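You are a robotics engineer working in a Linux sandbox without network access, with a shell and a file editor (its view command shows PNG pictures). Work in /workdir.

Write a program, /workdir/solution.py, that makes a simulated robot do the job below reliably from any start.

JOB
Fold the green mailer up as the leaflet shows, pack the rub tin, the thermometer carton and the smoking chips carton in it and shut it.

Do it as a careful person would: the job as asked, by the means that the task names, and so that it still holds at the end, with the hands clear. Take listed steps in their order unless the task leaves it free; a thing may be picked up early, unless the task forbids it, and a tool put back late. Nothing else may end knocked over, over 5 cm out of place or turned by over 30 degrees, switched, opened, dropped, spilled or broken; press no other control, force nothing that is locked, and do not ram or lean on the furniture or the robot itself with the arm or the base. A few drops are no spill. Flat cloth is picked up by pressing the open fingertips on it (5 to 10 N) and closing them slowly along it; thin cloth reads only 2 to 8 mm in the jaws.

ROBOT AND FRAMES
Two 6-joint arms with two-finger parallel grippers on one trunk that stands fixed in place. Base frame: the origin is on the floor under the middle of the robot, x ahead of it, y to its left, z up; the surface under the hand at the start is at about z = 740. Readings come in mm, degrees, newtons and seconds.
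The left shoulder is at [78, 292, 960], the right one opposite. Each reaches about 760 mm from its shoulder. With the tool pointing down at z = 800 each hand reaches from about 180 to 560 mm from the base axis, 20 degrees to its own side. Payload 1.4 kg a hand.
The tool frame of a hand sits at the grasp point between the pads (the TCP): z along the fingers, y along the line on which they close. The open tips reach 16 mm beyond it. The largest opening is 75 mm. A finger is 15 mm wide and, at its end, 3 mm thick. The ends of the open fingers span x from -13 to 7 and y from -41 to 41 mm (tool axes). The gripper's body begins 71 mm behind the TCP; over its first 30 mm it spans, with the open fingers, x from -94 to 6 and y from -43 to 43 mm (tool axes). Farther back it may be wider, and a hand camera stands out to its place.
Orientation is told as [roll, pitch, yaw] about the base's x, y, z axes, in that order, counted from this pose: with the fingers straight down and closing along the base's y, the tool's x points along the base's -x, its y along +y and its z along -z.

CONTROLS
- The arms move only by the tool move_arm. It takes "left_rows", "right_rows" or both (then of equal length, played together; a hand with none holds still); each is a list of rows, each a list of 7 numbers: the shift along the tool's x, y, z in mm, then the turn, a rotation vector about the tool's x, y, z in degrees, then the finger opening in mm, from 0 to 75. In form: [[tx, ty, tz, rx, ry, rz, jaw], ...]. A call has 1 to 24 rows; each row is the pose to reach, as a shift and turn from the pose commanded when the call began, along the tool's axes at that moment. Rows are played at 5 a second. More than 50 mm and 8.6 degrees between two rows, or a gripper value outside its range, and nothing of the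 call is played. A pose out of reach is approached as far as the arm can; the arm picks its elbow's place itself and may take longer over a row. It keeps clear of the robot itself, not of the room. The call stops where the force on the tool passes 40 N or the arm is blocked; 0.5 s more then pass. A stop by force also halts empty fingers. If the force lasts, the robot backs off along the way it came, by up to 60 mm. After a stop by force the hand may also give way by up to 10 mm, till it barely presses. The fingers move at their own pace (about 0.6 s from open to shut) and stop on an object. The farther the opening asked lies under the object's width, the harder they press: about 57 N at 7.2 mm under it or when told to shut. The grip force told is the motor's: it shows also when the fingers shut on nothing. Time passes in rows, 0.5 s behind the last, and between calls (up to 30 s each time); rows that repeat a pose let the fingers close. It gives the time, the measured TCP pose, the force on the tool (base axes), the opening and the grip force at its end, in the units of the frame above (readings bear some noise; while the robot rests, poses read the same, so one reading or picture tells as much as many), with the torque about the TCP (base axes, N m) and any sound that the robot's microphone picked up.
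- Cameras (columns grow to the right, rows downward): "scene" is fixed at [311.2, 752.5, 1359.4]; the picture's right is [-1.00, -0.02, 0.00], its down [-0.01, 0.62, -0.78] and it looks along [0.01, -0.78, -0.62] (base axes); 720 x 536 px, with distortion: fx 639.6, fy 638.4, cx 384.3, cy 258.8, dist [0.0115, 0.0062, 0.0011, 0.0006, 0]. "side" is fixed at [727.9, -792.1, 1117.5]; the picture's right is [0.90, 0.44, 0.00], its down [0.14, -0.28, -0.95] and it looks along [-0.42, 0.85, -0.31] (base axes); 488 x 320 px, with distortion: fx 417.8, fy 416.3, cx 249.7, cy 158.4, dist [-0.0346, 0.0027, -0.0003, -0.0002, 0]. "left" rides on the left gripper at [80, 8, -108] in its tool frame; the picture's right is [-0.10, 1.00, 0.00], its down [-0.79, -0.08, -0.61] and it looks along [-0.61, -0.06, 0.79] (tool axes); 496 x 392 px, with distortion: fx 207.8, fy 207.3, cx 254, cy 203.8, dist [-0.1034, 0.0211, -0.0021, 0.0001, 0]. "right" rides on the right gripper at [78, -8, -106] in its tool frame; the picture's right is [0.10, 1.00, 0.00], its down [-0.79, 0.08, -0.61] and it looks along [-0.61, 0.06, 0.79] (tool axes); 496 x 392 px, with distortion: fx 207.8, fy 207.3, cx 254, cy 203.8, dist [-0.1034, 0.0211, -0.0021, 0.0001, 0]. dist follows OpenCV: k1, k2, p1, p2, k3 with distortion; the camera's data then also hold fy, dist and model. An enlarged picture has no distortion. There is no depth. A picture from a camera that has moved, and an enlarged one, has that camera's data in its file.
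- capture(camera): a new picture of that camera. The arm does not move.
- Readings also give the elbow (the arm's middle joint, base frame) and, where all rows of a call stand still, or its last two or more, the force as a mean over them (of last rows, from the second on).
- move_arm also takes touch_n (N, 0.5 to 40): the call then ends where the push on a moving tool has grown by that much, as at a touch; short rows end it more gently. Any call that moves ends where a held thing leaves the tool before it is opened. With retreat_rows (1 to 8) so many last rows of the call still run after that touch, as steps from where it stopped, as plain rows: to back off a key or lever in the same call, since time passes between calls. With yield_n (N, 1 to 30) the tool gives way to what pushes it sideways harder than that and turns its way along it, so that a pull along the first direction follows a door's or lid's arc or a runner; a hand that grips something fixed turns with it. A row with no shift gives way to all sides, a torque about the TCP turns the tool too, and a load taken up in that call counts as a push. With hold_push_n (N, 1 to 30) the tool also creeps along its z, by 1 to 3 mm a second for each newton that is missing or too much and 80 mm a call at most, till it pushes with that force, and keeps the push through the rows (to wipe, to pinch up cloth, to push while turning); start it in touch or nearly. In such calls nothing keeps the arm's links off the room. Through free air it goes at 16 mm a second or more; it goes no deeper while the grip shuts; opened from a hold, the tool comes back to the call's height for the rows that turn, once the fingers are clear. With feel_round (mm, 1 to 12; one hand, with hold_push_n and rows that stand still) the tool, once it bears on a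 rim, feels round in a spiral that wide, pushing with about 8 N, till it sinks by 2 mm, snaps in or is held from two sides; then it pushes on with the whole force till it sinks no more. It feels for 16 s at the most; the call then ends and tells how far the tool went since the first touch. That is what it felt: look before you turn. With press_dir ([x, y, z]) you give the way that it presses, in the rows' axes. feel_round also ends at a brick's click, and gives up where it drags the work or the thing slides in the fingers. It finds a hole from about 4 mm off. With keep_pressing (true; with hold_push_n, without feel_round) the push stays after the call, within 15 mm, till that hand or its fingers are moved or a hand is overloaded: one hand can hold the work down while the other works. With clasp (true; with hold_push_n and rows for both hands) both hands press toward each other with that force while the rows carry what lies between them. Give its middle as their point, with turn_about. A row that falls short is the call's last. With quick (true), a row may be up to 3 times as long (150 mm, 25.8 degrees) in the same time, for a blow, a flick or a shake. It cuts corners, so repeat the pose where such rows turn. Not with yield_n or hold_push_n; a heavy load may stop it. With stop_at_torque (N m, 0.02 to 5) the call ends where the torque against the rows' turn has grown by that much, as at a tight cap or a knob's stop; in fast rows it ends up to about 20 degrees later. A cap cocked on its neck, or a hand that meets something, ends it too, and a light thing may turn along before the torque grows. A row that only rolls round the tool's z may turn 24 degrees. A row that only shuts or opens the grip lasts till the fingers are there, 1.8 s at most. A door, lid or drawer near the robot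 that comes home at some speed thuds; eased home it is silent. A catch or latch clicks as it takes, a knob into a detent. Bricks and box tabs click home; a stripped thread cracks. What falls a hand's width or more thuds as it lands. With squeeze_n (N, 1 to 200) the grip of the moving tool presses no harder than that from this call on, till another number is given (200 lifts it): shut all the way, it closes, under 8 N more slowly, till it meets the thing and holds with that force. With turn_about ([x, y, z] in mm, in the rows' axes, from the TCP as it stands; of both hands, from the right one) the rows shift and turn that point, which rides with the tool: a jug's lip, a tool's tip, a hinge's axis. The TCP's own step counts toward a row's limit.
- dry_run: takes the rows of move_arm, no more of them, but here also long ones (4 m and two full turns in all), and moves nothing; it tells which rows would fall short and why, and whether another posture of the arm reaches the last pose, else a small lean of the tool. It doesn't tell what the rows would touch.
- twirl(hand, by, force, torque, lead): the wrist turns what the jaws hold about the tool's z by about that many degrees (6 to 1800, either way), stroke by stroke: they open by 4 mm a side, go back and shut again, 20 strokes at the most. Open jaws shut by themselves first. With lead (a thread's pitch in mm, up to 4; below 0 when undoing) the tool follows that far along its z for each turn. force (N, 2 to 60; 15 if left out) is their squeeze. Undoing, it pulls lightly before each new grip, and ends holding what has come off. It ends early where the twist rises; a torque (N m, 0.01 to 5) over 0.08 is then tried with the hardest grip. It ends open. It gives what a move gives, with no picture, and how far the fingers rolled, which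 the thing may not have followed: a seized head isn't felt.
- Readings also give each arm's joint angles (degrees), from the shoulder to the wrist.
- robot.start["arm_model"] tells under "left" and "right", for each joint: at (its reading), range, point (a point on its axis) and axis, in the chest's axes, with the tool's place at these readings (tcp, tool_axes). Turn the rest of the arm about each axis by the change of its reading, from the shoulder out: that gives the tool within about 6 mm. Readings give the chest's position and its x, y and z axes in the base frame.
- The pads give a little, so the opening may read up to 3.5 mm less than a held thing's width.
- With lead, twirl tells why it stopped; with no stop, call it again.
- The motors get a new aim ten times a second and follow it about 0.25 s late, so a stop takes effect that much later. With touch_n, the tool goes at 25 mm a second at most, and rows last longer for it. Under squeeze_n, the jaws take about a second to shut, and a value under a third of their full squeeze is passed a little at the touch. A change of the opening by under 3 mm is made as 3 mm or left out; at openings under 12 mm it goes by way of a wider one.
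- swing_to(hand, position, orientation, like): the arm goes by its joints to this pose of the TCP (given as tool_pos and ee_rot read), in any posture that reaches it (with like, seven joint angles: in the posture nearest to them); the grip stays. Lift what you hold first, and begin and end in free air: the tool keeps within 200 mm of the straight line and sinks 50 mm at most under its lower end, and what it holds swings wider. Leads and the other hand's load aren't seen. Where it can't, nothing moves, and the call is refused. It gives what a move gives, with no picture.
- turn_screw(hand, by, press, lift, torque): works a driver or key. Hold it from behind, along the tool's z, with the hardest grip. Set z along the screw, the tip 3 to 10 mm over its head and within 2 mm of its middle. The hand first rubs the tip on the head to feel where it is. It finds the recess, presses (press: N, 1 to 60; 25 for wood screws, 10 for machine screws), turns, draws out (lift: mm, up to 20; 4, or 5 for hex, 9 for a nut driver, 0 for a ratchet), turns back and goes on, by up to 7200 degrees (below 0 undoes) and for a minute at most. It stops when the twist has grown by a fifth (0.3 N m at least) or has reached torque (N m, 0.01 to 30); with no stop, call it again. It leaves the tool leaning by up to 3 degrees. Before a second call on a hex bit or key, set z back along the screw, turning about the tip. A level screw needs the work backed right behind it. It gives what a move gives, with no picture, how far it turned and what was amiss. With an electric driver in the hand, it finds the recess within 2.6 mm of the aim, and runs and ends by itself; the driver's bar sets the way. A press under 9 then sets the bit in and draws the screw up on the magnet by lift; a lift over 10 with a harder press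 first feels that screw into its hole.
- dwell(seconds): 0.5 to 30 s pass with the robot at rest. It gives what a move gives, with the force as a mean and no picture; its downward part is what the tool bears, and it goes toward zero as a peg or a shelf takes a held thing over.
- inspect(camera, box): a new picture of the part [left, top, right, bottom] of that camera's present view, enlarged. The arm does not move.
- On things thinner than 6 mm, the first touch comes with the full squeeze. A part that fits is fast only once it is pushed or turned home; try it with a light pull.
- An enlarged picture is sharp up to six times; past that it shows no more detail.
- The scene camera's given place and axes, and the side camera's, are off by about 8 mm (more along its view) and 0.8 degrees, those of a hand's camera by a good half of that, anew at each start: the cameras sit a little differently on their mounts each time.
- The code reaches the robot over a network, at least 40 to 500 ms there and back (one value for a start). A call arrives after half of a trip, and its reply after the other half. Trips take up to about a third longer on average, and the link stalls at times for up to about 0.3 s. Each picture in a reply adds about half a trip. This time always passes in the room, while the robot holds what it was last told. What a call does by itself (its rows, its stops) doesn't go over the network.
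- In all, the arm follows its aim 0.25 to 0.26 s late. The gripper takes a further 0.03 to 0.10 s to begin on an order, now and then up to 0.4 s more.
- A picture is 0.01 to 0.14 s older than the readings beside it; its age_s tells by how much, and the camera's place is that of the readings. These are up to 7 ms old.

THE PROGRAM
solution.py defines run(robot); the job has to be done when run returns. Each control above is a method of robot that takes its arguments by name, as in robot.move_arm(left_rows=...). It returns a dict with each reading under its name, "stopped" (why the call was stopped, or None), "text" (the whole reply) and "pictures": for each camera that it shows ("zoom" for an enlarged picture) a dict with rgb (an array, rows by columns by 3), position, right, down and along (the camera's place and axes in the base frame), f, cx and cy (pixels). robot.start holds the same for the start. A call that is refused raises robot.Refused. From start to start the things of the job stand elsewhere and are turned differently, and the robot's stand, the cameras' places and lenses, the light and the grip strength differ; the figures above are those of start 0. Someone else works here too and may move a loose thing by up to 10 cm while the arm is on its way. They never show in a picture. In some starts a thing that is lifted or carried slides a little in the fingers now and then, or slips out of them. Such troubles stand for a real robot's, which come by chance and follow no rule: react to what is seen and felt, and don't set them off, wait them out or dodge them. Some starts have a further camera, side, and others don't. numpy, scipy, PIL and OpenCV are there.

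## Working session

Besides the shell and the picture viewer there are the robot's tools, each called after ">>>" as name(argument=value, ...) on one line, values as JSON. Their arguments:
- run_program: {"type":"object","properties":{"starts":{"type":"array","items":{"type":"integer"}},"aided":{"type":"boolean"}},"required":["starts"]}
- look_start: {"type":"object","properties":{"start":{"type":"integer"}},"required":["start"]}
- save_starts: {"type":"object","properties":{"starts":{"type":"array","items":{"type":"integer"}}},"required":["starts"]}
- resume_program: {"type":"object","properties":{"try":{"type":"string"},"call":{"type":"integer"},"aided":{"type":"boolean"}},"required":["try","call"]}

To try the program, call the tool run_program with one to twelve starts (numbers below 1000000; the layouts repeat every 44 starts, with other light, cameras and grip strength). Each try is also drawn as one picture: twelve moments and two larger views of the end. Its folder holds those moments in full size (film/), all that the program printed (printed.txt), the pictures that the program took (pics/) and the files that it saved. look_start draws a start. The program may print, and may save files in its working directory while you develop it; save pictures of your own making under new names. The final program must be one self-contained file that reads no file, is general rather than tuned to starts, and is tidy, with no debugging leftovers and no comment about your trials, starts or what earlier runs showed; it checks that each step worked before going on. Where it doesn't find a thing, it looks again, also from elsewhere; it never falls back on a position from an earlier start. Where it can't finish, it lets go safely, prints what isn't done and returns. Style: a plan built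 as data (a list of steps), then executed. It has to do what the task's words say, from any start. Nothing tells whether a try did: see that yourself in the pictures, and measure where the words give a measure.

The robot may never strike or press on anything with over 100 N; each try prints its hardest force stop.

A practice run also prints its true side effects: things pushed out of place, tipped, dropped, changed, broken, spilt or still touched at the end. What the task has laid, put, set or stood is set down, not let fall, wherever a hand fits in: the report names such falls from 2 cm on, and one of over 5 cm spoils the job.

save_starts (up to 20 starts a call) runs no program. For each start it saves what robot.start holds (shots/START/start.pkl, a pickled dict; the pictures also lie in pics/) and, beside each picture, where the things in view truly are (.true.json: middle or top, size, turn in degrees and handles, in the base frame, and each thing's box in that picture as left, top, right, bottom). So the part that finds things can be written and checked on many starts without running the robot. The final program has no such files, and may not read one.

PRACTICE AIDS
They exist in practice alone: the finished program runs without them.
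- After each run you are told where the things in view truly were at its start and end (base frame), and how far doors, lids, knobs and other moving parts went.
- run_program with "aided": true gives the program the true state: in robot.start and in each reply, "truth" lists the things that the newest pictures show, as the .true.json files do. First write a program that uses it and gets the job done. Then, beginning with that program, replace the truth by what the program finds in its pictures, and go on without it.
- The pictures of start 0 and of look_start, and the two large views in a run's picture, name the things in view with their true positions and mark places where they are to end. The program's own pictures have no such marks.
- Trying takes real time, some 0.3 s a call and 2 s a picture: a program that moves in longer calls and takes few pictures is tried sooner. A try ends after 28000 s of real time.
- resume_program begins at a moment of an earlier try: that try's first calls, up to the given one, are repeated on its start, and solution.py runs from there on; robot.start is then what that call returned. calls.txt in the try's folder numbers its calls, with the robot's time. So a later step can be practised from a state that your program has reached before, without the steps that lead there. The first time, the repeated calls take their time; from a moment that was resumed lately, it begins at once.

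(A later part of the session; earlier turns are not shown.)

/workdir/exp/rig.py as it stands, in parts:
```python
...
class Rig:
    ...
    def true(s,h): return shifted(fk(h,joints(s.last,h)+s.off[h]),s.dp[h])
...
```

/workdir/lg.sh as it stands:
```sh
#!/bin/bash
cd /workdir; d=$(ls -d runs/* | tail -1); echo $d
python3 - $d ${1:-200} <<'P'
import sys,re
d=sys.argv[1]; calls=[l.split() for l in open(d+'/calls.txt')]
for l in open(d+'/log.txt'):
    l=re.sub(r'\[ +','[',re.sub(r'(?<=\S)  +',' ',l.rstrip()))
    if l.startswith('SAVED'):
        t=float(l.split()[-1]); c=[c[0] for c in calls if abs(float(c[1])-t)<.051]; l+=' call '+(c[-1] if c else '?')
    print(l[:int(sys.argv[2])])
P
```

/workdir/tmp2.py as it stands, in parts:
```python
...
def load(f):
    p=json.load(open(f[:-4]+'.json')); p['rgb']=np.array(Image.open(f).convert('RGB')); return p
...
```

```bash
cd /workdir && cat exp/e16.py exp/e17.py exp/e15.py; cat exp/cal.py | head -60; ./lg.sh 170; cat mock.py; nproc; free -g
```

```text
def run(robot):
    b=Rig(robot,STATE)
    b.to(left=lean([-190,-20,110],20,0,30))
    pinch(b,'right',[35,-123],-90,180,27); lift(b,'right',50,(70,-5)); b.A['fw']=8
    b.to(right=hand([125,90,70],90,0,180))
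    press(b,'left',lambda z: hand([-50,0,z],40,35,30,PT))
    pinch(b,'right',[110,120],90,180,48,fw=3)
    b.to(right=[shifted(b.now('right'),[5,-20,25]),hand([170,40,70],120,48,130)],step=15); b.A['bw']=13
    b.to(right=[hand([185,150,70],160,60,75),hand([125,245,50],155,60,75),shifted(W(7,x=95),[0,0,8])],jaw=0,hold=2); b.look('right',bw=5)
    b.to(right=shifted(W(7),[0,0,2]),step=12)
    b.to(right=[W(t) for t in np.linspace(7,86,14)],step=20,hold=1); log(b.rel('right'),b.ang('right'))
    b.to(right=[W(t) for t in np.linspace(86,40,7)],step=25)
    lift(b,'left',60,(-130,0)); hold(b,'left'); b.A['bw']=36; b.look('left',bw=5)
    b.save('h')
    b.to(right=[W(t) for t in np.linspace(40,130,12)],step=25,hold=1); log(b.rel('right'),b.ang('right'))
    b.to(right=[W(a,r,x) for a,r,x in ((128,160,50),(130,125,45),(135,80,40))],step=15,hold=1); log(b.rel('right'),b.ang('right'))
    bear(b,'right',1,12)
    b.to(right=[W(t,90,45) for t in (140,125,110)]+[W(100,150),W(90),W(75)],step=25); b.to(right=W(75,x=175)); b.to(right=lean([170,-10,150],-15,0,170),hold=3); b.A['bw']=85
    b.look('right','scene',fw=3,bw=8,l=8,rbe=8,lbe=8)
    b.save('i')
    lift(b,'left',70,(30,-10)); press(b,'left',lambda z: lean([-35,6,z],33,10,0),top=75)
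    a0=b.A['fw']; w=FW(a0,out=7); b.to(right=[shifted(w.T,[40,0,90]),shifted(w.T,[0,0,20])],hold=2); b.look('right',fw=2,bw=3); a0=max(7,b.A['fw']); w=FW(a0,out=7)
    b.exact('right',w.T,w.pt); b.to(right=FW(a0,0),step=5,hold=1)
    b.to(right=[FW(t,np.interp(t,[50,100],[5,2.5])) for t in np.linspace(a0,100,16)[1:]],step=10,hold=1); log(b.rel('right',PT),b.ang('right'))
    b.to(right=[FW(t,0) for t in np.linspace(100,60,5)],step=15); log(b.rel('right',PT),b.ang('right'))
    lift(b,'left',60,(-130,0)); log(b.ang('right')); hold(b,'left'); b.A['fw']=62; b.look('left',fw=8,bw=3)
    b.save('j')
    b.to(right=[FW(t,np.interp(t,[60,110],[0,3]),0,x=np.interp(t,[60,80],[20,0])) for t in np.linspace(60,130,10)],step=12,hold=1)
    bear(b,'right',-1,14)
    b.to(right=[FW(t,0) for t in np.linspace(135,70,6)],step=15); b.to(right=lean([80,-85,120],-28,15,180)); b.to(right=lean([150,-10,130],-15,0,170),hold=3); b.A['fw']=88
    b.look('right','scene',fw=8,bw=8,l=8,rfe=8,lfe=8,rbe=8,lbe=8)
    b.save('k')
def ears(b,h,top):
    s=h[0]; go=lambda w,**k: b.to(**{h:side(h,w)},**k)
    go([lean([170,-60,110],-20,0,100),EAR(-1,0,0,26,up=45)],jaw=0); go(EAR(-1,0,0,22))
    go([EAR(-1,t) for t in np.linspace(0,top,13)],step=12,hold=1); log(b.ang(h))
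    go([EAR(-1,t,0) for t in np.linspace(top,55,6)],step=15); go(EAR(-1,55,0,5,up=60))
    go([hand([190,30,90],170,45,80),EAR(1,0,0,26,r=75,up=16),EAR(1,0,0,24,up=8)])
    go([EAR(1,t,up=6) for t in np.linspace(0,top,13)],step=12,hold=1); log(b.ang(h))
    go([EAR(1,t,0,up=6) for t in np.linspace(top,60,6)],step=15); go(hand([170,0,60],165,50,75)); go(lean([150,0,130],-15,0,170),hold=3)
    b.A.update({s+'fe':68,s+'be':65,'bw':70}); b.look(h,'scene',fw=8,bw=12,**{s+'fe':15,s+'be':15})
def run(robot):
    b=Rig(robot,STATE); b.A['lbe']=-8; b.A['lfe']=-5
    lift(b,'left',90,(40,0)); press(b,'left',lambda z: lean([-48,5,z],33,2,0),jaw=32,top=95)
    ears(b,'right',140)
    a=b.A['bw']-12; b.to(right=[hand([200,60,170],165,50,100),W(a,x=170),W(a)]); b.to(right=[W(t) for t in np.linspace(a,97,5)],hold=1); log(b.ang('right'))
    b.to(right=[W(75),W(75,x=175)],step=20); b.to(right=lean([230,-20,110],-10,0,110),hold=3); b.A['bw']=80; b.look('right','scene',fw=5,bw=8)
    b.save('m')
    pinch(b,'right',[240.5,-33],0,90,24); lift(b,'right',35,(5,0)); b.A['riw']=7
    w=SW(0,0,out=14); b.to(right=shifted(w.T,[0,0,25]),jaw=0,hold=3,squeeze_n=40); b.look('right',riw=4); b0=max(7,b.A['riw'])
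    w=SW(0,0,out=12,b0=b0); b.exact('right',w.T,w.pt); log(b.rel('right',w.pt))
    b.save('n'); t0=0
    for t in (0,1,2,3,4,5,6,7,8,9,10):
        ws=[SW(x,b0=b0) for x in np.linspace(t0,t,4)[1:]]; b.to(right=ws,step=14,hold=1); t0=t; log(t,b.rel('right',ws[-1].pt),b.ang('right'))
        if t in(6,9): b.ang('scene')
    b.to(right=ws[-1].T,jaw=0,hold=3); log(b.rel('right'),b.ang('right'))
    b.to(right=b.now('right'),jaw=40,hold=2); lift(b,'right',90); log(b.ang('right'),b.ang('scene'))
    b.save('o')
def ears(b,h,top):
    s=h[0]; go=lambda w,**k: b.to(**{h:side(h,w)},**k)
    go([lean([170,-60,110],-20,0,100),EAR(-1,0,0,22,up=45)],jaw=0); go(EAR(-1,0,0,18),hold=2); b.look(h,fw=5,bw=5); a0=0
    for a in (45,90,top):
        go([EAR(-1,t) for t in np.linspace(a0,a,5)],step=12,hold=1); a0=a; log(a,b.rel(h),b.ang(h))
    go([EAR(-1,t,0) for t in np.linspace(top,55,6)],step=15); go(EAR(-1,55,0,5,up=60),hold=2); log(b.ang(h))
    go([hand([190,30,90],170,45,80),EAR(1,0,0,35,r=75,up=10),EAR(1,0,0,22)],hold=2); log(b.rel(h),b.ang(h)); a0=0
    for a in (45,90,top):
        go([EAR(1,t) for t in np.linspace(a0,a,5)],step=12,hold=1); a0=a; log(a,b.rel(h),b.ang(h))
    go([EAR(1,t,0) for t in np.linspace(top,60,6)],step=15); go(hand([170,0,60],165,50,75)); go(lean([150,0,130],-15,0,170),hold=3)
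    b.A.update({s+'fe':80,s+'be':80}); b.look(h,'scene',fw=8,bw=8,**{s+'fe':15,s+'be':15})
def run(robot):
    b=Rig(robot,STATE)
    lift(b,'left',90,(40,0)); press(b,'left',lambda z: lean([-55,0,z],33,0,0),jaw=50,top=95)
    b.save('l')
    ears(b,'right',140)
    b.save('m')
LOG=open('log.txt','a')
def log(*a): print(*a,file=LOG,flush=True)
TIP=np.array([0.5,0,16.])
def things(r):
    th=r.get('truth',[]); th=th['things'] if isinstance(th,dict) else th
    return {t['name']:t for t in th}
def tips_px(p,X,g):
    out=[]
    for sy in (-1,1):
        u=project(p,X,[6,38.5*sy,16])[0]
        x0,y0=int(u[0])-25,int(u[1])-25
        w=cv2.resize(g[y0:y0+65,x0:x0+51],None,fx=4,fy=4,interpolation=cv2.INTER_CUBIC)
        thr=0.5*(np.percentile(w[-60:],10)+np.percentile(w[:60],50))
        lab,n=ndi.label(w<thr); ids,c=np.unique(lab[-1][lab[-1]>0],return_counts=True)
        m=lab==ids[c.argmax()]; ys,xs=np.nonzero(m); t=ys.min()
        out.append([x0+(xs[ys<t+6].mean()+.5)/4-.5,y0+t/4-.5])
    return np.array(out)
def hand(p,az,tilt,xaz,pt=TIP):
    """tool z leans by tilt toward azimuth az; before leaning, tool -x points to azimuth xaz."""
    R=rot([-np.sin(np.radians(az)),np.cos(np.radians(az)),0],-tilt)@rot('z',xaz)@R0
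    return pose(np.array(p,float)-R@np.array(pt,float),R)
class Rig(Bot):
    def __init__(s,robot,state=None):
        super().__init__(robot); s.off={h:np.zeros(6) for h in SG}; s.n=0
        if state: s.__dict__.update({k:(dict((h,np.array(x)) for h,x in v.items()) if isinstance(v,dict) else np.array(v)) for k,v in state.items()}); s.jaw={h:float(v) for h,v in s.jaw.items()}
        else: s.X={h:np.linalg.inv(read_pose(robot.start,h))@camT(robot.start['pictures'][h]) for h in SG}
    def save(s,name):
        st={k:({h:np.array(x).tolist() for h,x in v.items()} if isinstance(v,dict) else v.tolist()) for k,v in s.__dict__.items() if k in('off','X','B','cmd','jaw','G','B0')}
        open(name+'.state','w').write('STATE='+repr(st)+'\n'); log('SAVED',name,'t',s.last.get('time'))
    def true(s,h): return fk(h,joints(s.last,h)+s.off[h])
    def aim(s,h,T,F=None,pt=TIP):
        q=ik(h,T)
        if q is None: raise RuntimeError(f'{h} out of reach {T[:3,3]}')
        if F is not None:
            P=T[:3,3]+T[:3,:3]@pt
            q=q+np.degrees(np.array([np.cross(a,P-p)@F/1000 for p,a in fk(h,q,True)[1]])/[75,75,75,12,10,9])
        q=q-s.off[h]
        if (q<LIM[:,0]+1).any() or (q>LIM[:,1]-1).any(): raise RuntimeError(f'{h} limit {T[:3,3]} {q}')
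        return fk(h,q)
    def want(s,h): return fk(h,ik(h,s.cmd[h])+s.off[h])
    def to(s,left=None,right=None,frame=None,**kw):
        F=s.B if frame is None else frame
        a={h:[s.aim(h,F@T) if not isinstance(T,tuple) else s.aim(h,F@T[0],F[:3,:3]@np.array(T[1],float),*T[2:]) for T in (w if isinstance(w,list) else [w])] for h,w in (('left',left),('right',right)) if w is not None}
        r=s.go(**a,**kw)
        if 'out of reach' in r['text']: print([l for l in r['text'].split('\n') if 'reach' in l])
        return r
    def rel(s,h,pt=TIP):
        T=np.linalg.inv(s.B)@s.true(h); W=np.linalg.inv(s.B)@s.want(h); F=np.array(s.last.get(h+'_mean force',s.last[h+'_wrist_force']))@s.B[:3,:3]
        p=T[:3,3]+T[:3,:3]@pt
        return f"{h[0]} tip {p} e {p-(W[:3,3]+W[:3,:3]@pt)} F {F} w {s.last[h+'_width']}"
    def seen(s,h,pt=TIP):
        p=s.r.capture(camera=h)['pictures'][h]
        T,n,info=fit_cam(p,np.linalg.inv(s.B)@s.true(h)@s.X[h],scales=(8,3,1.2,.7)); T=T@np.linalg.inv(s.X[h])
        return T[:3,3]+T[:3,:3]@pt,n
    def ang(s,tag='',cam='scene',box=None):
        r=s.r.capture(camera=cam) if box is None else s.r.inspect(camera=cam,box=list(box))
        th=things(r); o=[]
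        for n,t in th.items():
            if n=='green mailer': o.insert(0,f"M{[int(v) for v in t['centre']]} y{t['yaw']:.0f} t{t['tilt']}")
            elif 'now' in t and abs(t['now'])>0.5: o.append(''.join(w[0] for w in n.split()[2:])+f"={t['now']:.0f}")
runs/030_start16
  press l [-53.6 -1. 1. ] e [-5.6 -6. -4. ] F [-0.9 0.2 25.5] w 31.5
M[389, 13, 742] y-89 t1 rfe=24 fw=100 row=-2 bw=77 lfe=-5 lbe=-8 rwt=2 rbe=-8
M[393, 13, 741] y-86 t0 rbe=-6 bw=77 rfe=9 fw=81 lbe=-8 lfe=-5
  look ('right', 'scene') 484 1074 dB [3.5 2.1] 3.0 fw=81~1 bw=76~1 rfe=71~14 rbe=65~15 [-0.4 0. -0.7] [-2.6 -7. 7.7] | M[393, 13, 741] y-86 t0 bw=77 fw=81 lbe=-8 lfe=-5 
M[379, 8, 741] y-96 t0 tf=6 bw=78 fw=81 lbe=-8 lfe=-5
  look ('right', 'scene') 489 930 dB [-9.5 -2.7] -7.4 fw=81~1 bw=78~1 [1.7 0.5 -0.6] [-0.4 -3.8 7.7] | M[382, 9, 741] y-94 t0 bw=78 fw=81 lbe=-8 lfe=-5
SAVED m t 221.4 call 128
  look ('right',) 166 232 dB [0.3 -0.6] -0.1 [-0. 0.1 -1.6] | M[382, 9, 741] y-94 t0 bw=78 fw=81 lbe=-8 lfe=-5 rfe=9 rbe=-6
  exact 0 [-0.4 0.7 0. ] [0. 0. 0.]
  down r [167.5 -32.6 5.8] e [1.8 0.4 0.3] F [0.5 -2.3 5.3] w 74.9 [243.8 -33. 0.8]
STOP stopped in row 9 (right hand): the arm was blocked (forearm on something outside); the commanded pose is now the measured one
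  pinch r [160.2 -6.5 2.4] e [-5.5 26.5 -3.1] F [2.5 -1.1 1.2] w 48.7 M[384, 11, 741] y-92 t0 bw=74 fw=81 lbe=-8 lfe=-5 rfe=9 rbe=-6
  look ('right',) 405 676 dB [7.4 5.5] 3.6 riw=2~1 [-1.2 -1. 1.4] | M[385, 18, 741] y-89 t0 bw=78 fw=80 lbe=-8 lfe=-5
  exact 1 [-0.3 0.5 0.2] [0.2 -1.2 -1.8]
r [248.9 -23.5 8. ] e [-0.3 0.5 0.2] F [0.1 -0.1 1. ] w 0.0
SAVED n t 247.9 call 146
0 r [230.6 -26. 11.2] e [-6.7 -2. 4.9] F [0.9 1.6 -1.2] w 0.0 M[385, 18, 741] y-89 t0 bw=78 fw=80 lbe=-8 lfe=-5
1 r [218.5 -24.1 55.2] e [-7.2 -0.1 4. ] F [0.7 1.5 -1.2] w 0.0 M[385, 18, 741] y-89 t0 bw=78 fw=80 lbe=-8 lfe=-5 rfe=9
2 r [185.9 -25.2 90.2] e [-5.8 -1.2 2.1] F [1.2 2.1 0.1] w 0.0 M[385, 18, 741] y-89 t0 bw=78 fw=80 lbe=-8 lfe=-5 rfe=9
3 r [139.2 -25.6 118.2] e [-5.2 -1.6 2.4] F [0.3 1.9 -0.4] w 0.0 M[385, 18, 741] y-89 t0 bw=78 fw=80 lbe=-8 lfe=-5 rfe=9 rbe=-6
4 r [89.1 -27.5 124.6] e [-5.2 -3.5 -1.6] F [0.2 3.7 -1.5] w 40.5 M[385, 18, 741] y-89 t0 bw=78 fw=80 lbe=-8 lfe=-5 rfe=9 rbe=-6
5 r [56.8 -30.1 108.2] e [-1.5 -6.1 -4. ] F [1.3 -0.4 0.3] w 71.7 M[385, 18, 741] y-89 t0 bw=78 rfe=9 fw=80 lbe=-8 lfe=-5 rbe=-6
6 r [45.1 -30.8 71.5] e [2.3 -6.8 -7.6] F [1.8 -1.6 0. ] w 62.7 M[385, 18, 741] y-89 t0 rfe=9 bw=78 fw=80 lbe=-8 lfe=-5 rbe=-6
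7 r [53.1 -32.7 44.3] e [6.4 -8.7 -10.8] F [2.9 -1.7 -0.1] w 53.8 M[385, 18, 741] y-89 t0 rfe=9 bw=78 fw=80 lbe=-8 lfe=-5 rbe=-6
8 r [66.4 -32.5 25.7] e [8. -8.5 -11.1] F [2. -1.1 0.1] w 38.8 M[385, 18, 741] y-89 t0 rfe=9 bw=78 fw=80 lbe=-8 lfe=-5 rbe=-6
9 r [79.1 -30.4 18. ] e [6.7 -6.4 -9.5] F [1.3 -1.5 0.1] w 23.2 M[385, 18, 741] y-89 t0 rfe=9 bw=78 fw=80 lbe=-8 rbe=-6 lfe=-5
10 r [89.3 -31.2 14.7] e [4.6 -7.2 -9.9] F [-0.2 0.3 -0.1] w 10.5 M[385, 18, 741] y-89 t0 rfe=9 bw=78 fw=80 lbe=-8 lfe=-5 rbe=-6
r [92.8 -23.5 22.2] e [3. -3.5 -5. ] F [-0.6 0.4 -1.5] w 0.0 M[385, 18, 741] y-89 t0 rfe=9 bw=78 fw=80 lbe=-8 rbe=-6 lfe=-5
M[385, 18, 741] y-89 t0 bw=78 fw=80 lbe=-8 rfe=9 lfe=-5 rbe=-6 M[385, 18, 741] y-89 t0 bw=78 fw=80 lbe=-8 rfe=9 lfe=-5 rbe=-6
SAVED o t 271.4 call 176
# dry check of solution.py with an ideal arm: reports IK/limit/row errors only
import sys,numpy as np,os
os.chdir('/tmp'); open('log.txt','w').close()
exec(open('/workdir/solution.py').read())
class Mock:
    def __init__(s):
        s.T={h:np.array(STATE['cmd'][h]) for h in SG}; s.w=dict(STATE['jaw']); s.t=0; s.start=s.rep(); s.m=99
    def rep(s):
        r={'stopped':None,'text':'','time':s.t,'truth':[]}
        for h in SG:
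            e=Rot.from_matrix(s.T[h][:3,:3]@R0.T).as_euler('xyz',degrees=True); q=ik(h,s.T[h])
            r.update({h+'_tool_pos':s.T[h][:3,3],h+'_ee_rot':e,h+'_width':s.w[h],h+'_wrist_force':[0,0,0],h+'_gripper_force':0,h+'_joint angles':np.insert(q,2,0)})
        return r
    def move_arm(s,**k):
        for h in SG:
            A=s.T[h]; q0=ik(h,A)
            for row in k.get(h+'_rows',[]):
                T=A@twist(np.array(row[:6])); q=ik(h,T)
                if margin(h,T)<1: print('BAD',h,T[:3,3],q)
                elif np.abs(q-q0).max()>25: print('JUMP',h,T[:3,3],q0,q)
                s.T[h]=T; s.w[h]=row[6]; q0=q if q is not None else q0
        return s.rep()
    def capture(s,**k): return s.rep()
    inspect=dwell=capture
def fix(*a,**k): pass
Rig.look=lambda *a,**k: None
run(Mock()); print('mock ok')
2
               total        used        free      shared  buff/cache   available
Mem:               3           0           3           0           0           3
Swap:              0           0           0
```

View /workdir/runs/030_start16/film.png

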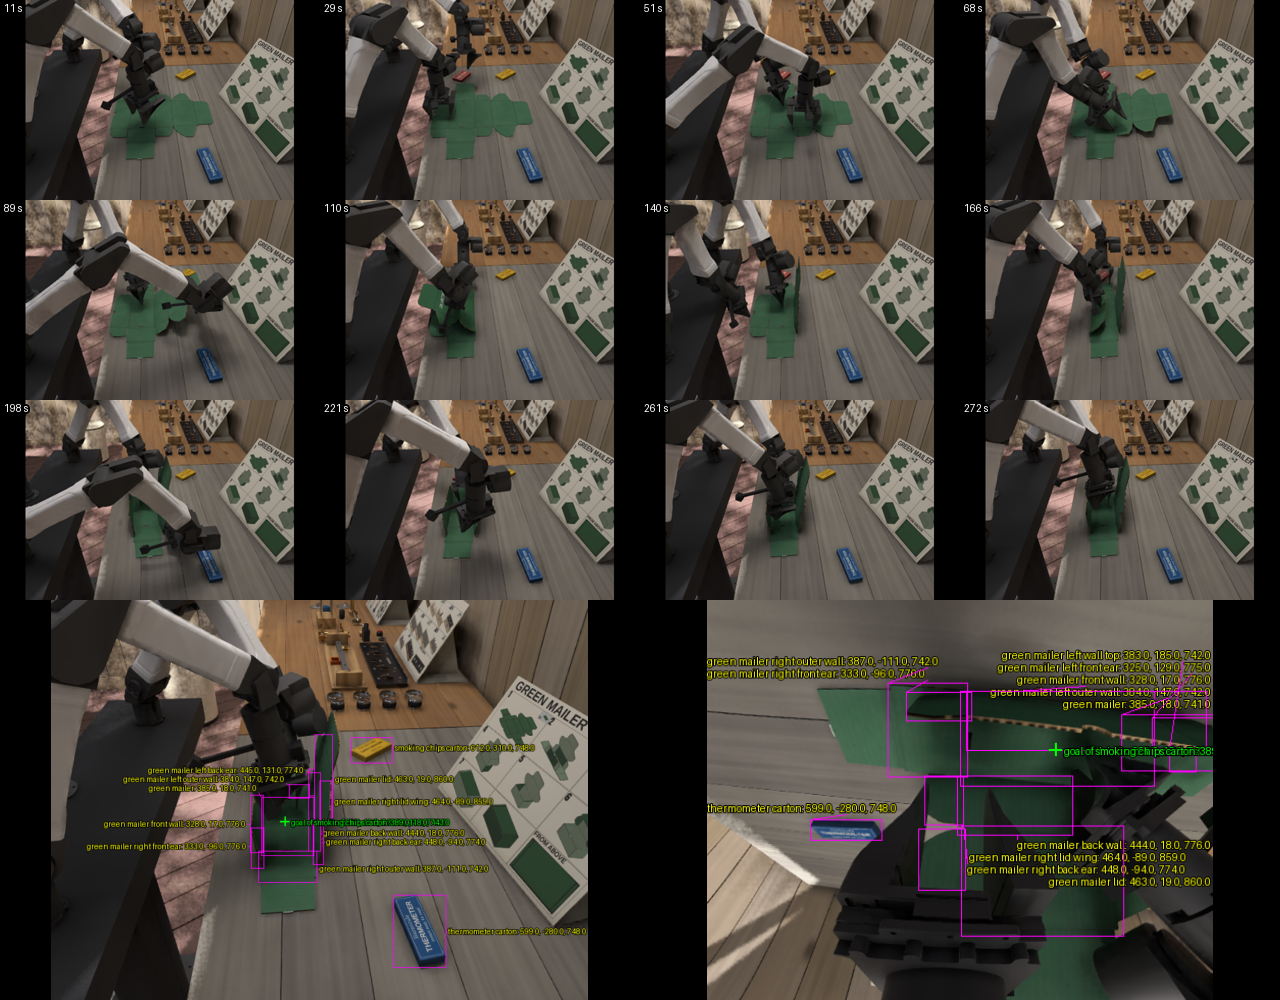

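```bash
cd /workdir && cat check.py; sed -n 60,99p exp/cal.py; cat mk.sh; python3 -c "
import mujoco; print(mujoco.__version__)"; for g in egl osmesa; do MUJOCO_GL=$g python3 -c "
import mujoco
m=mujoco.MjModel.from_xml_string('<mujoco><worldbody><geom size=\"1\"/></worldbody></mujoco>'); r=mujoco.Renderer(m,100,100); print('ok')" 2>&1 | tail -1; done; python3 -c "import numba" ; which gcc g++ cc clang
```

```text
# offline clearance checker: hand point cloud against panels, table, shelf and the other hand
import numpy as np,cv2
for f in ('base','kin','vis','model'): exec(open(f'/workdir/exp/{f}.py').read())
def cloud(jaw):
    P=[];L=[]
    for z in np.r_[16:-60:-4.]:
        x0=np.interp(z,[-60,-50,-35,16],[-95,-95,-58,-5.5]); t=np.interp(z,[-60,-53,-12,16],[26,26,6.5,3.2])
        for x in np.linspace(x0,6.5,int((6.5-x0)/7)+2):
            for s in (-1,1):
                for y in (0,t): P.append([x,s*(jaw/2+y),z]); L.append('tip' if z>2 else 'finger')
    for x in np.linspace(-95,6,11):
        for y in np.linspace(-42,42,9):
            for z in (-60,-71,-83):
                if z!=-71 or x in(-95,6) or abs(y)==42: P.append([x,y,z]); L.append('plate')
    for z in np.r_[-90:-200:-12.]:
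        for a in np.r_[0:6.28:.4]: r=29 if z>-140 else 36; P.append([-44+r*np.cos(a),r*np.sin(a),z]); L.append('wrist')
    for x in np.r_[-10:80:10.]: P.append([x,0,-117]); L.append('stick')
    for x in (76,98):
        for y in (-19,0,19):
            for z in (-106,-128): P.append([x,y,z]); L.append('cam')
    return np.array(P,float),np.array(L)
SPH=np.random.default_rng(0).normal(size=(40,3)); SPH/=np.linalg.norm(SPH,axis=1)[:,None]
def body(h,T,jaw,B):
    P,L=cloud(jaw); P=P@T[:3,:3].T+T[:3,3]; q=ik(h,B@T)
    if q is not None:
        F=fk(h,q,True)[1]; iB=np.linalg.inv(B); j4,el=[(iB@np.r_[F[i][0],1])[:3] for i in (3,2)]
        for t in (0,.25,.5): P=np.vstack([P,j4+(el-j4)*t+SPH*38]); L=np.r_[L,['arm']*len(SPH)]
    return P,L,q
def pdist(P,F,poly):
    Q=(P-F[:3,3])@F[:3,:3]; A=np.array(poly,float); D=np.roll(A,-1,0)-A
    t=np.clip(((Q[:,None,:2]-A)*D).sum(2)/(D*D).sum(1),0,1); d=np.linalg.norm(Q[:,None,:2]-A-t[...,None]*D,axis=2).min(1)
    cr=D[:,0]*(Q[:,None,1]-A[:,1])-D[:,1]*(Q[:,None,0]-A[:,0]); d[(cr>=0).all(1)|(cr<=0).all(1)]=0
    return np.hypot(d,Q[:,2]-1.5)-1.5
def Bat(bx=385,by=0,yaw=-90): return pose([bx,by,740],rot('z',yaw))
def check(hands,ang,B=None,lim=8,tag='',quiet=False):
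    B=Bat() if B is None else B; Fs=frames(ang); o=[]; C={}
    for h,(T,jaw) in hands.items():
        P,L,q=body(h,T,jaw,B); C[h]=(P,L); m=margin(h,B@T)
        o.append(f"{h[0].upper()}"+(f" q{np.round(q).astype(int).tolist()}" if q is not None and (m<8 or not quiet) else '')+(' !!LIMIT' if m<3 else ''))
        W=P@B[:3,:3].T+B[:3,3]
        D={n:pdist(P,Fs[n],PANELS[n][3]) for n in PANELS}; D['table']=P[:,2]
        D['shelf']=np.linalg.norm(np.maximum(np.c_[W[:,0]-170,np.abs(W[:,2]-842)-28,np.abs(W[:,1])-420],0),axis=1)-10
        for n,d in D.items():
            k=d[L!='tip'].argmin(); 
            if d[L!='tip'][k]<lim and not(L[L!='tip'][k]=='finger' and n in('table','base') and d[L!='tip'][k]>2): o.append(f"{n}:{L[L!='tip'][k]}={d[L!='tip'][k]:.0f}")
    if len(C)==2:
        d,i=cKDTree(C['left'][0]).query(C['right'][0]); k=d.argmin()
        if d[k]<30: o.append(f"HANDS {C['left'][1][i[k]]}-{C['right'][1][k]}={d[k]:.0f}")
    print(tag,' '.join(o)); return C
def draw(hands,ang,B=None,views=((0,89),(0,10),(90,5)),S=0.9,size=420):
    B=Bat() if B is None else B; Fs=frames(ang); ims=[]
    for az,el in views:
        R=rot('x',el-90)@rot('z',-az); im=np.full((size,size,3),255,np.uint8)
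        px=lambda P: np.int32(((np.array(P)-[0,0,70])@R.T)[:,:2]*[S,-S]+size/2)
        for n,F in Fs.items(): cv2.polylines(im,[px([(F@[x,y,1.5,1])[:3] for x,y in PANELS[n][3]])],True,(0,130,0),1,16)
        for h,(T,jaw) in hands.items():
            for u in px(body(h,T,jaw,B)[0]): cv2.circle(im,tuple(map(int,u)),1,(200,0,0) if h=='left' else (0,0,200),-1)
        ims.append(im)
    return np.hstack(ims)
TIP=np.array([0.5,0,16.])
def hand(p,az,tilt,xaz,pt=TIP):
    R=rot([-np.sin(np.radians(az)),np.cos(np.radians(az)),0],-tilt)@rot('z',xaz)@R0
    return pose(np.array(p,float)-R@np.array(pt,float),R)
def cs(a): return np.cos(np.radians(a)),np.sin(np.radians(a))
            elif 'now' in t and abs(t['now'])>0.5: o.append(''.join(w[0] for w in n.split()[2:])+f"={t['now']:.0f}")
        return tag+' '+' '.join(o)
    def zoom(s,P,cam='scene',half=110):
        p=s.r.start['pictures'][cam] if 'pictures' in s.r.start and cam in s.r.start['pictures'] else s.pics[cam]
        u=project(p,camT(p),(s.B@np.r_[P,1])[:3])[0]; H,W=p['rgb'].shape[:2]; hh=half*H/W
        x=np.clip(u[0],half,W-half); y=np.clip(u[1],hh,H-hh)
        return [int(x-half),int(y-hh),int(x+half),int(y+hh)]
    def calibrate(s,B0):
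        s.B=B0; views=[]; c=B0[:3,3]; gs={h:[] for h in SG}
        for k,(dx,dy,z,tilt,daz,dr) in enumerate([(20,130,170,15,0,0),(0,100,110,30,-45,-30),(10,90,100,25,45,40),(-10,120,70,10,0,0)]):
            a={}
            for h,sg in SG.items():
                p=np.array([c[0]+dx,c[1]+sg*dy,740+z]); az=np.degrees(np.arctan2(p[1]-300*sg,p[0]-60))
                for extra in range(0,40,3):
                    T=hand(p,az+daz*sg*(1-extra/60),tilt+extra,az+dr*sg)
                    if margin(h,T)>6: break
                a[h]=T
            s.to(**a,frame=np.eye(4),hold=3,step=45,turn=8,jaw=75)
            for h in SG:
                p=s.r.capture(camera=h)['pictures'][h]; q=joints(s.last,h)
                T,n,info=fit_cam(p,np.linalg.inv(B0)@fk(h,q+[0,-2,1,-2,0,0])@s.X[h]); gs[h].append(p['rgb'].astype(np.float32).max(2))
                log('view',h,n,info and info['n'])
                if n>300: views.append((h,q,T))
        tp={h:tips_px(p,s.X[h],np.max(gs[h],0)) for h in SG}
        def res(x):
            B=B0@twist([x[0],x[1],0,0,0,x[2]]); R=[]
            for i,h in enumerate(SG):
                o=x[3+12*i:9+12*i]; m=x[9+12*i:15+12*i]; X=s.X[h]@twist(m)
                R+=[*((o-[0,-2,1,-2,0,0])/[.5,1,1.5,1.5,1,2]),*(m[:3]/4),*(m[3:]/.45)]
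                R+=list(((project(p,X,[[6.3,-39.1,16],[6.3,39.1,16]])-tp[h])/.4).ravel())
                for hh,q,T in views:
                    if hh==h:
                        E=np.linalg.inv(fk(h,q+o))@B@T@np.linalg.inv(X); R+=[*(E[:3,3]/.9),*(rv(E[:3,:3])/.3)]
            return np.array(R)
        f=least_squares(res,np.zeros(27),loss='soft_l1'); x=f.x
        s.B=B0@twist([x[0],x[1],0,0,0,x[2]])
        for i,h in enumerate(SG): s.off[h]=x[3+12*i:9+12*i]; s.X[h]=s.X[h]@twist(x[9+12*i:15+12*i])
        log('cal',x,'rms',np.std(f.fun),np.abs(f.fun).max())
def truthB(r):
    m=things(r)['green mailer']; return pose([*m['centre'][:2],740],rot('z',m['yaw']))
#!/bin/bash
cat "$@" > solution.py; python3 -m py_compile solution.py
3.10.0
AttributeError: 'NoneType' object has no attribute 'eglQueryString'
AttributeError: 'NoneType' object has no attribute 'glGetError'Traceback (most recent call last):
  File "<string>", line 1, in <module>
    import numba
ModuleNotFoundError: No module named 'numba'
which: no gcc in (/usr/local/sbin:/usr/local/bin:/usr/sbin:/usr/bin:/sbin:/bin)
which: no g++ in (/usr/local/sbin:/usr/local/bin:/usr/sbin:/usr/bin:/sbin:/bin)
which: no cc in (/usr/local/sbin:/usr/local/bin:/usr/sbin:/usr/bin:/sbin:/bin)
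which: no clang in (/usr/local/sbin:/usr/local/bin:/usr/sbin:/usr/bin:/sbin:/bin)
```

```bash
cd /workdir && cat runs/030_start16/calls.txt | sed -n 104,146p | cut -c1-150; cat runs/030_start16/printed.txt | tail -20 | cut -c1-300; cat runs/029_start16/k.state | cut -c1-2500
```

```text
104 173.0 s move_arm
105 174.2 s move_arm
106 175.6 s move_arm
107 176.9 s move_arm
108 178.7 s move_arm
109 181.5 s move_arm
110 186.3 s move_arm
111 187.3 s move_arm
112 191.3 s move_arm
113 191.4 s capture
114 193.2 s move_arm
115 194.2 s move_arm
116 197.8 s move_arm
117 201.5 s move_arm
118 201.6 s capture
119 203.7 s move_arm
120 204.8 s move_arm
121 208.8 s move_arm
122 208.9 s capture
123 209.0 s capture
124 213.5 s move_arm
125 215.9 s move_arm
126 216.0 s capture
127 218.8 s move_arm
128 221.4 s move_arm
129 221.5 s capture
130 221.6 s capture
131 223.4 s move_arm
132 224.8 s move_arm
133 224.9 s capture
134 226.2 s move_arm
135 228.0 s move_arm
136 229.8 s move_arm
137 235.7 s move_arm
138 238.6 s move_arm
139 238.6 s capture
140 239.9 s move_arm
141 241.0 s move_arm
142 241.8 s move_arm
143 245.0 s move_arm
144 245.1 s capture
145 246.7 s move_arm
146 247.9 s move_arm
STATE={'dp': {'left': [0.42085455348603773, -0.13279680904543056, 1.1933966261507294], 'right': [-0.6794338380533986, -0.04818485427179553, 1.228226203874101]}, 'A': {'fw': 80.9476365642955, 'bw': 79.88005643603901, 'l': 1.6321034221701285, 'rbe': -7.170573716041489, 'lbe': 0.0, 'rfe': -4.656916859634577, 'lfe': 0.0}, 'TA': {'fw': 144.3, 'rfe': -4.7, 'liw': 0.1, 'lwt': -0.1, 'row': -0.0, 'low': -0.0, 'lfe': -4.7, 'rwt': 0.3, 'lbe': -7.6, 'bw': 80.2, 'rbe': -7.6, 'rlw': 0.0, 'riw': -0.0, 'tf': 0.6, 'l': 1.2, 'llw': 0.0}, 'cmd': {'left': [[-0.06551964360440757, 0.9808425807554009, -0.18345301327325478, 339.5032164229751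], [0.904661690590623, -0.01919014097965348, -0.42569820773277633, 259.3044172839535], [-0.4210634178834209, -0.19385450798541318, -0.8860733761117453, 718.557179058243], [0.0, 0.0, 0.0, 1.0]], 'right': [[-0.21557846718612206, -0.9760511514602578, -0.029156032288137422, 374.2465010996356], [-0.9474133148494693, 0.20183514802436933, 0.24833562746396437, -136.82908424313962], [-0.23650356304212847, 0.08115862711434763, -0.9682351687029818, 885.1096954793126], [0.0, 0.0, 0.0, 1.0]]}, 'jaw': {'left': 60.0, 'right': 0.0}, 'off': {'left': [0.15195422418499552, -1.2016888933459111, 0.6668847938976846, -2.3159159386592982, -0.28034942149725256, -0.3555545961931413], 'right': [-0.14706300303759048, -1.0920227893445087, 0.593001568421312, -1.385453197957484, 0.24623501794030694, -1.7509389622140061]}, 'X': {'left': [[-0.09342131540362948, -0.7845503275764021, -0.612987146136048, 79.78047311766214], [0.9956016311131087, -0.0692477483619326, -0.06310421120432105, 7.491136607011436], [0.007060449927072562, -0.6161862809626345, 0.7875688015661012, -105.98116484937108], [0.0, 0.0, 0.0, 1.0]], 'right': [[0.09782517561296467, -0.7879527996661453, -0.6079149780311192, 82.80564812457742], [0.9952023432166387, 0.07647651927912998, 0.06102161957093707, -2.002458634736863], [-0.001590934443613727, -0.6109678612637762, 0.791653801500608, -108.25927475788208], [0.0, 0.0, 0.0, 1.0]]}, 'B': [[-0.0035474741651254833, 0.9999937076937272, 0.0, 394.2851755343023], [-0.9999937076937271, -0.003547474165125483, 0.0, 10.264911327662709], [0.0, 0.0, 0.9999999999999998, 740.0], [0.0, 0.0, 0.0, 1.0]]}
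```

```bash
cd /workdir
python3 - <<'E'
import json,glob
t=json.load(open(glob.glob('/workdir/shots/16/pics/*scene*.true.json')[0]))
t=t['things'] if isinstance(t,dict) else t
for x in t[:8]: print(json.dumps(x)[:420])
print([x['name'] for x in t])
E
cat runs/008_start16/a.state | cut -c1-300; ls runs/008_start16/*.state; python3 - <<'E'
import pickle
s=pickle.load(open('/workdir/shots/16/start.pkl','rb')); print(s.keys()); print(s['text'][:600] if 'text' in s else '')
for k,p in s['pictures'].items(): print(k,{a:b for a,b in p.items() if a!='rgb'})
E
```

```text
{"name": "green mailer", "centre": [384.0, 6.0, 741.0], "size": [186.0, 103.0, 3.0], "yaw": -92.0, "tilt": 0, "foot_top_z": [740.0, 743.0], "box": [276, 268, 348, 346]}
{"name": "rub tin", "centre": [377.0, 312.0, 748.0], "size": [95.0, 56.0, 16.0], "yaw": 58.0, "tilt": 0, "foot_top_z": [740.0, 756.0], "box": [287, 188, 336, 221]}
{"name": "green mailer inside", "top": [388.0, 6.0, 743.0], "size": [142.0, 76.0], "yaw": -92.0}
{"name": "thermometer carton", "centre": [599.0, -280.0, 748.0], "size": [125.0, 42.0, 16.0], "yaw": 98.0, "tilt": 0, "foot_top_z": [740.0, 756.0], "box": [459, 395, 529, 492]}
{"name": "smoking chips carton", "centre": [612.0, 310.0, 748.0], "size": [105.0, 54.0, 16.0], "yaw": -140.0, "tilt": 0, "foot_top_z": [740.0, 756.0], "box": [402, 184, 457, 218]}
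{"name": "green mailer left wall top", "centre": [391.0, 174.0, 741.0], "moves": "turns", "axis": [1.0, -0.04, 0.0], "pivot": [391.0, 171.0, 741.0], "now": -0.0, "shut_open": [90.0, 0.0], "box": [292, 243, 347, 246]}
{"name": "green mailer left outer wall", "centre": [389.0, 135.0, 741.0], "moves": "turns", "axis": [1.0, -0.04, 0.0], "pivot": [388.0, 100.0, 741.0], "now": -0.0, "shut_open": [90.0, 0.0], "box": [287, 245, 348, 270]}
{"name": "green mailer left inner wall", "centre": [393.0, 212.0, 741.0], "handles": [[394.0, 239.0, 741.0]], "moves": "turns", "axis": [1.0, -0.04, 0.0], "pivot": [391.0, 177.0, 741.0], "now": -0.0, "shut_open": [90.0, 0.0], "box": [292, 223, 347, 244]}
['green mailer', 'rub tin', 'green mailer inside', 'thermometer carton', 'smoking chips carton', 'green mailer left wall top', 'green mailer left outer wall', 'green mailer left inner wall', 'green mailer left front ear', 'green mailer right front ear', 'green mailer left back ear', 'green mailer front wall', 'green mailer right outer wall', 'green mailer right wall top', 'green mailer back wall', 'green mailer right inner wall']
STATE={'cmd': {'left': [[-0.8613939611467444, 0.48469658966591656, 0.15188699636951022, 372.00050503866134], [0.4773329593615717, 0.8746823514660796, -0.08416667951686246, 127.108000392589], [-0.17364817766693044, -2.073168522506935e-18, -0.9848077530122085, 825.8437481370289], [0.0, 0.0, 0.0, 1.0]]
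runs/008_start16/a.state
runs/008_start16/b.state
dict_keys(['stopped', 'text', 'time', 'left_tool_pos', 'left_ee_rot', 'left_wrist_force', 'left_ft_torque', 'left_width', 'left_gripper_force', 'left_joint angles', 'left_elbow', 'right_tool_pos', 'right_ee_rot', 'right_wrist_force', 'right_ft_torque', 'right_width', 'right_gripper_force', 'right_joint angles', 'right_elbow', 'chest position', 'chest axes', 'pictures', 'arm_model'])
time: 0.0
left_tool_pos: [353.6, 174.0, 951.4]
left_ee_rot: [-0.1, 0.2, 0.0]
left_wrist_force: [-0.5, -0.7, -0.9]
left_ft_torque: [0.03, 0.02, 0.01]
left_width: 75.0
left_gripper_force: 0.1
left_joint angles: [20.4, 19.8, 0.0, 87.9, 72.5, 89.8, 20.4]
left_elbow: [162.1, 262.0, 1208.1]
right_tool_pos: [260.3, -79.2, 985.4]
right_ee_rot: [0.2, 0.1, 0.2]
right_wrist_force: [-0.7, -0.1, -0.5]
right_ft_torque: [0.03, 0.01, -0.02]
right_width: 75.0
right_gripper_force: 0.1
right_joint angles: [42.0, 12.5, 0.0, 89.5, 78.0, 89.7, 41.8]
right_elbow: [117.0, -248.1, 1217.8]
chest position: [-0.0, 0.0, 9
scene {'position': array([ 423.9, -743.4, 1359.7]), 'right': array([ 0.9947, -0.1031,  0.    ]), 'down': array([-0.0602, -0.5807, -0.8119]), 'along': array([ 0.0837,  0.8076, -0.5838]), 'f': 611.2, 'cx': 384.3, 'cy': 258.8, 'fy': 610.0, 'dist': array([0.0115, 0.0062, 0.0011, 0.0006, 0.    ]), 'model': 'radial', 'age_s': 0.107}
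right {'position': array([ 180.9,  -88.1, 1093.6]), 'right': array([-0.1004,  0.9949,  0.0032]), 'down': array([0.7883, 0.0776, 0.6104]), 'along': array([ 0.6071,  0.0638, -0.7921]), 'f': 207.8, 'cx': 254.0, 'cy': 203.8, 'fy': 207.3, 'dist': array([-1.034e-01,  2.110e-02, -2.100e-03,  1.000e-04,  0.000e+00]), 'model': 'radial', 'age_s': 0.105}
left {'position': array([ 273.4,  182.4, 1058.2]), 'right': array([ 0.0973,  0.9953, -0.003 ]), 'down': array([ 0.7892, -0.0753,  0.6096]), 'along': array([ 0.6064, -0.0617, -0.7928]), 'f': 207.8, 'cx': 254.0, 'cy': 203.8, 'fy': 207.3, 'dist': array([-1.034e-01,  2.110e-02, -2.100e-03,  1.000e-04,  0.000e+00]), 'model': 'radial', 'age_s': 0.101}
side {'position': array([  33.9,  748.4, 1103.2]), 'right': array([-0.8268, -0.5625,  0.    ]), 'down': array([-0.1766,  0.2596, -0.9494]), 'along': array([ 0.5341, -0.785 , -0.3139]), 'f': 391.8, 'cx': 249.7, 'cy': 158.4, 'fy': 390.4, 'dist': array([-0.0346,  0.0027, -0.0003, -0.0002,  0.    ]), 'model': 'radial', 'age_s': 0.116}
```

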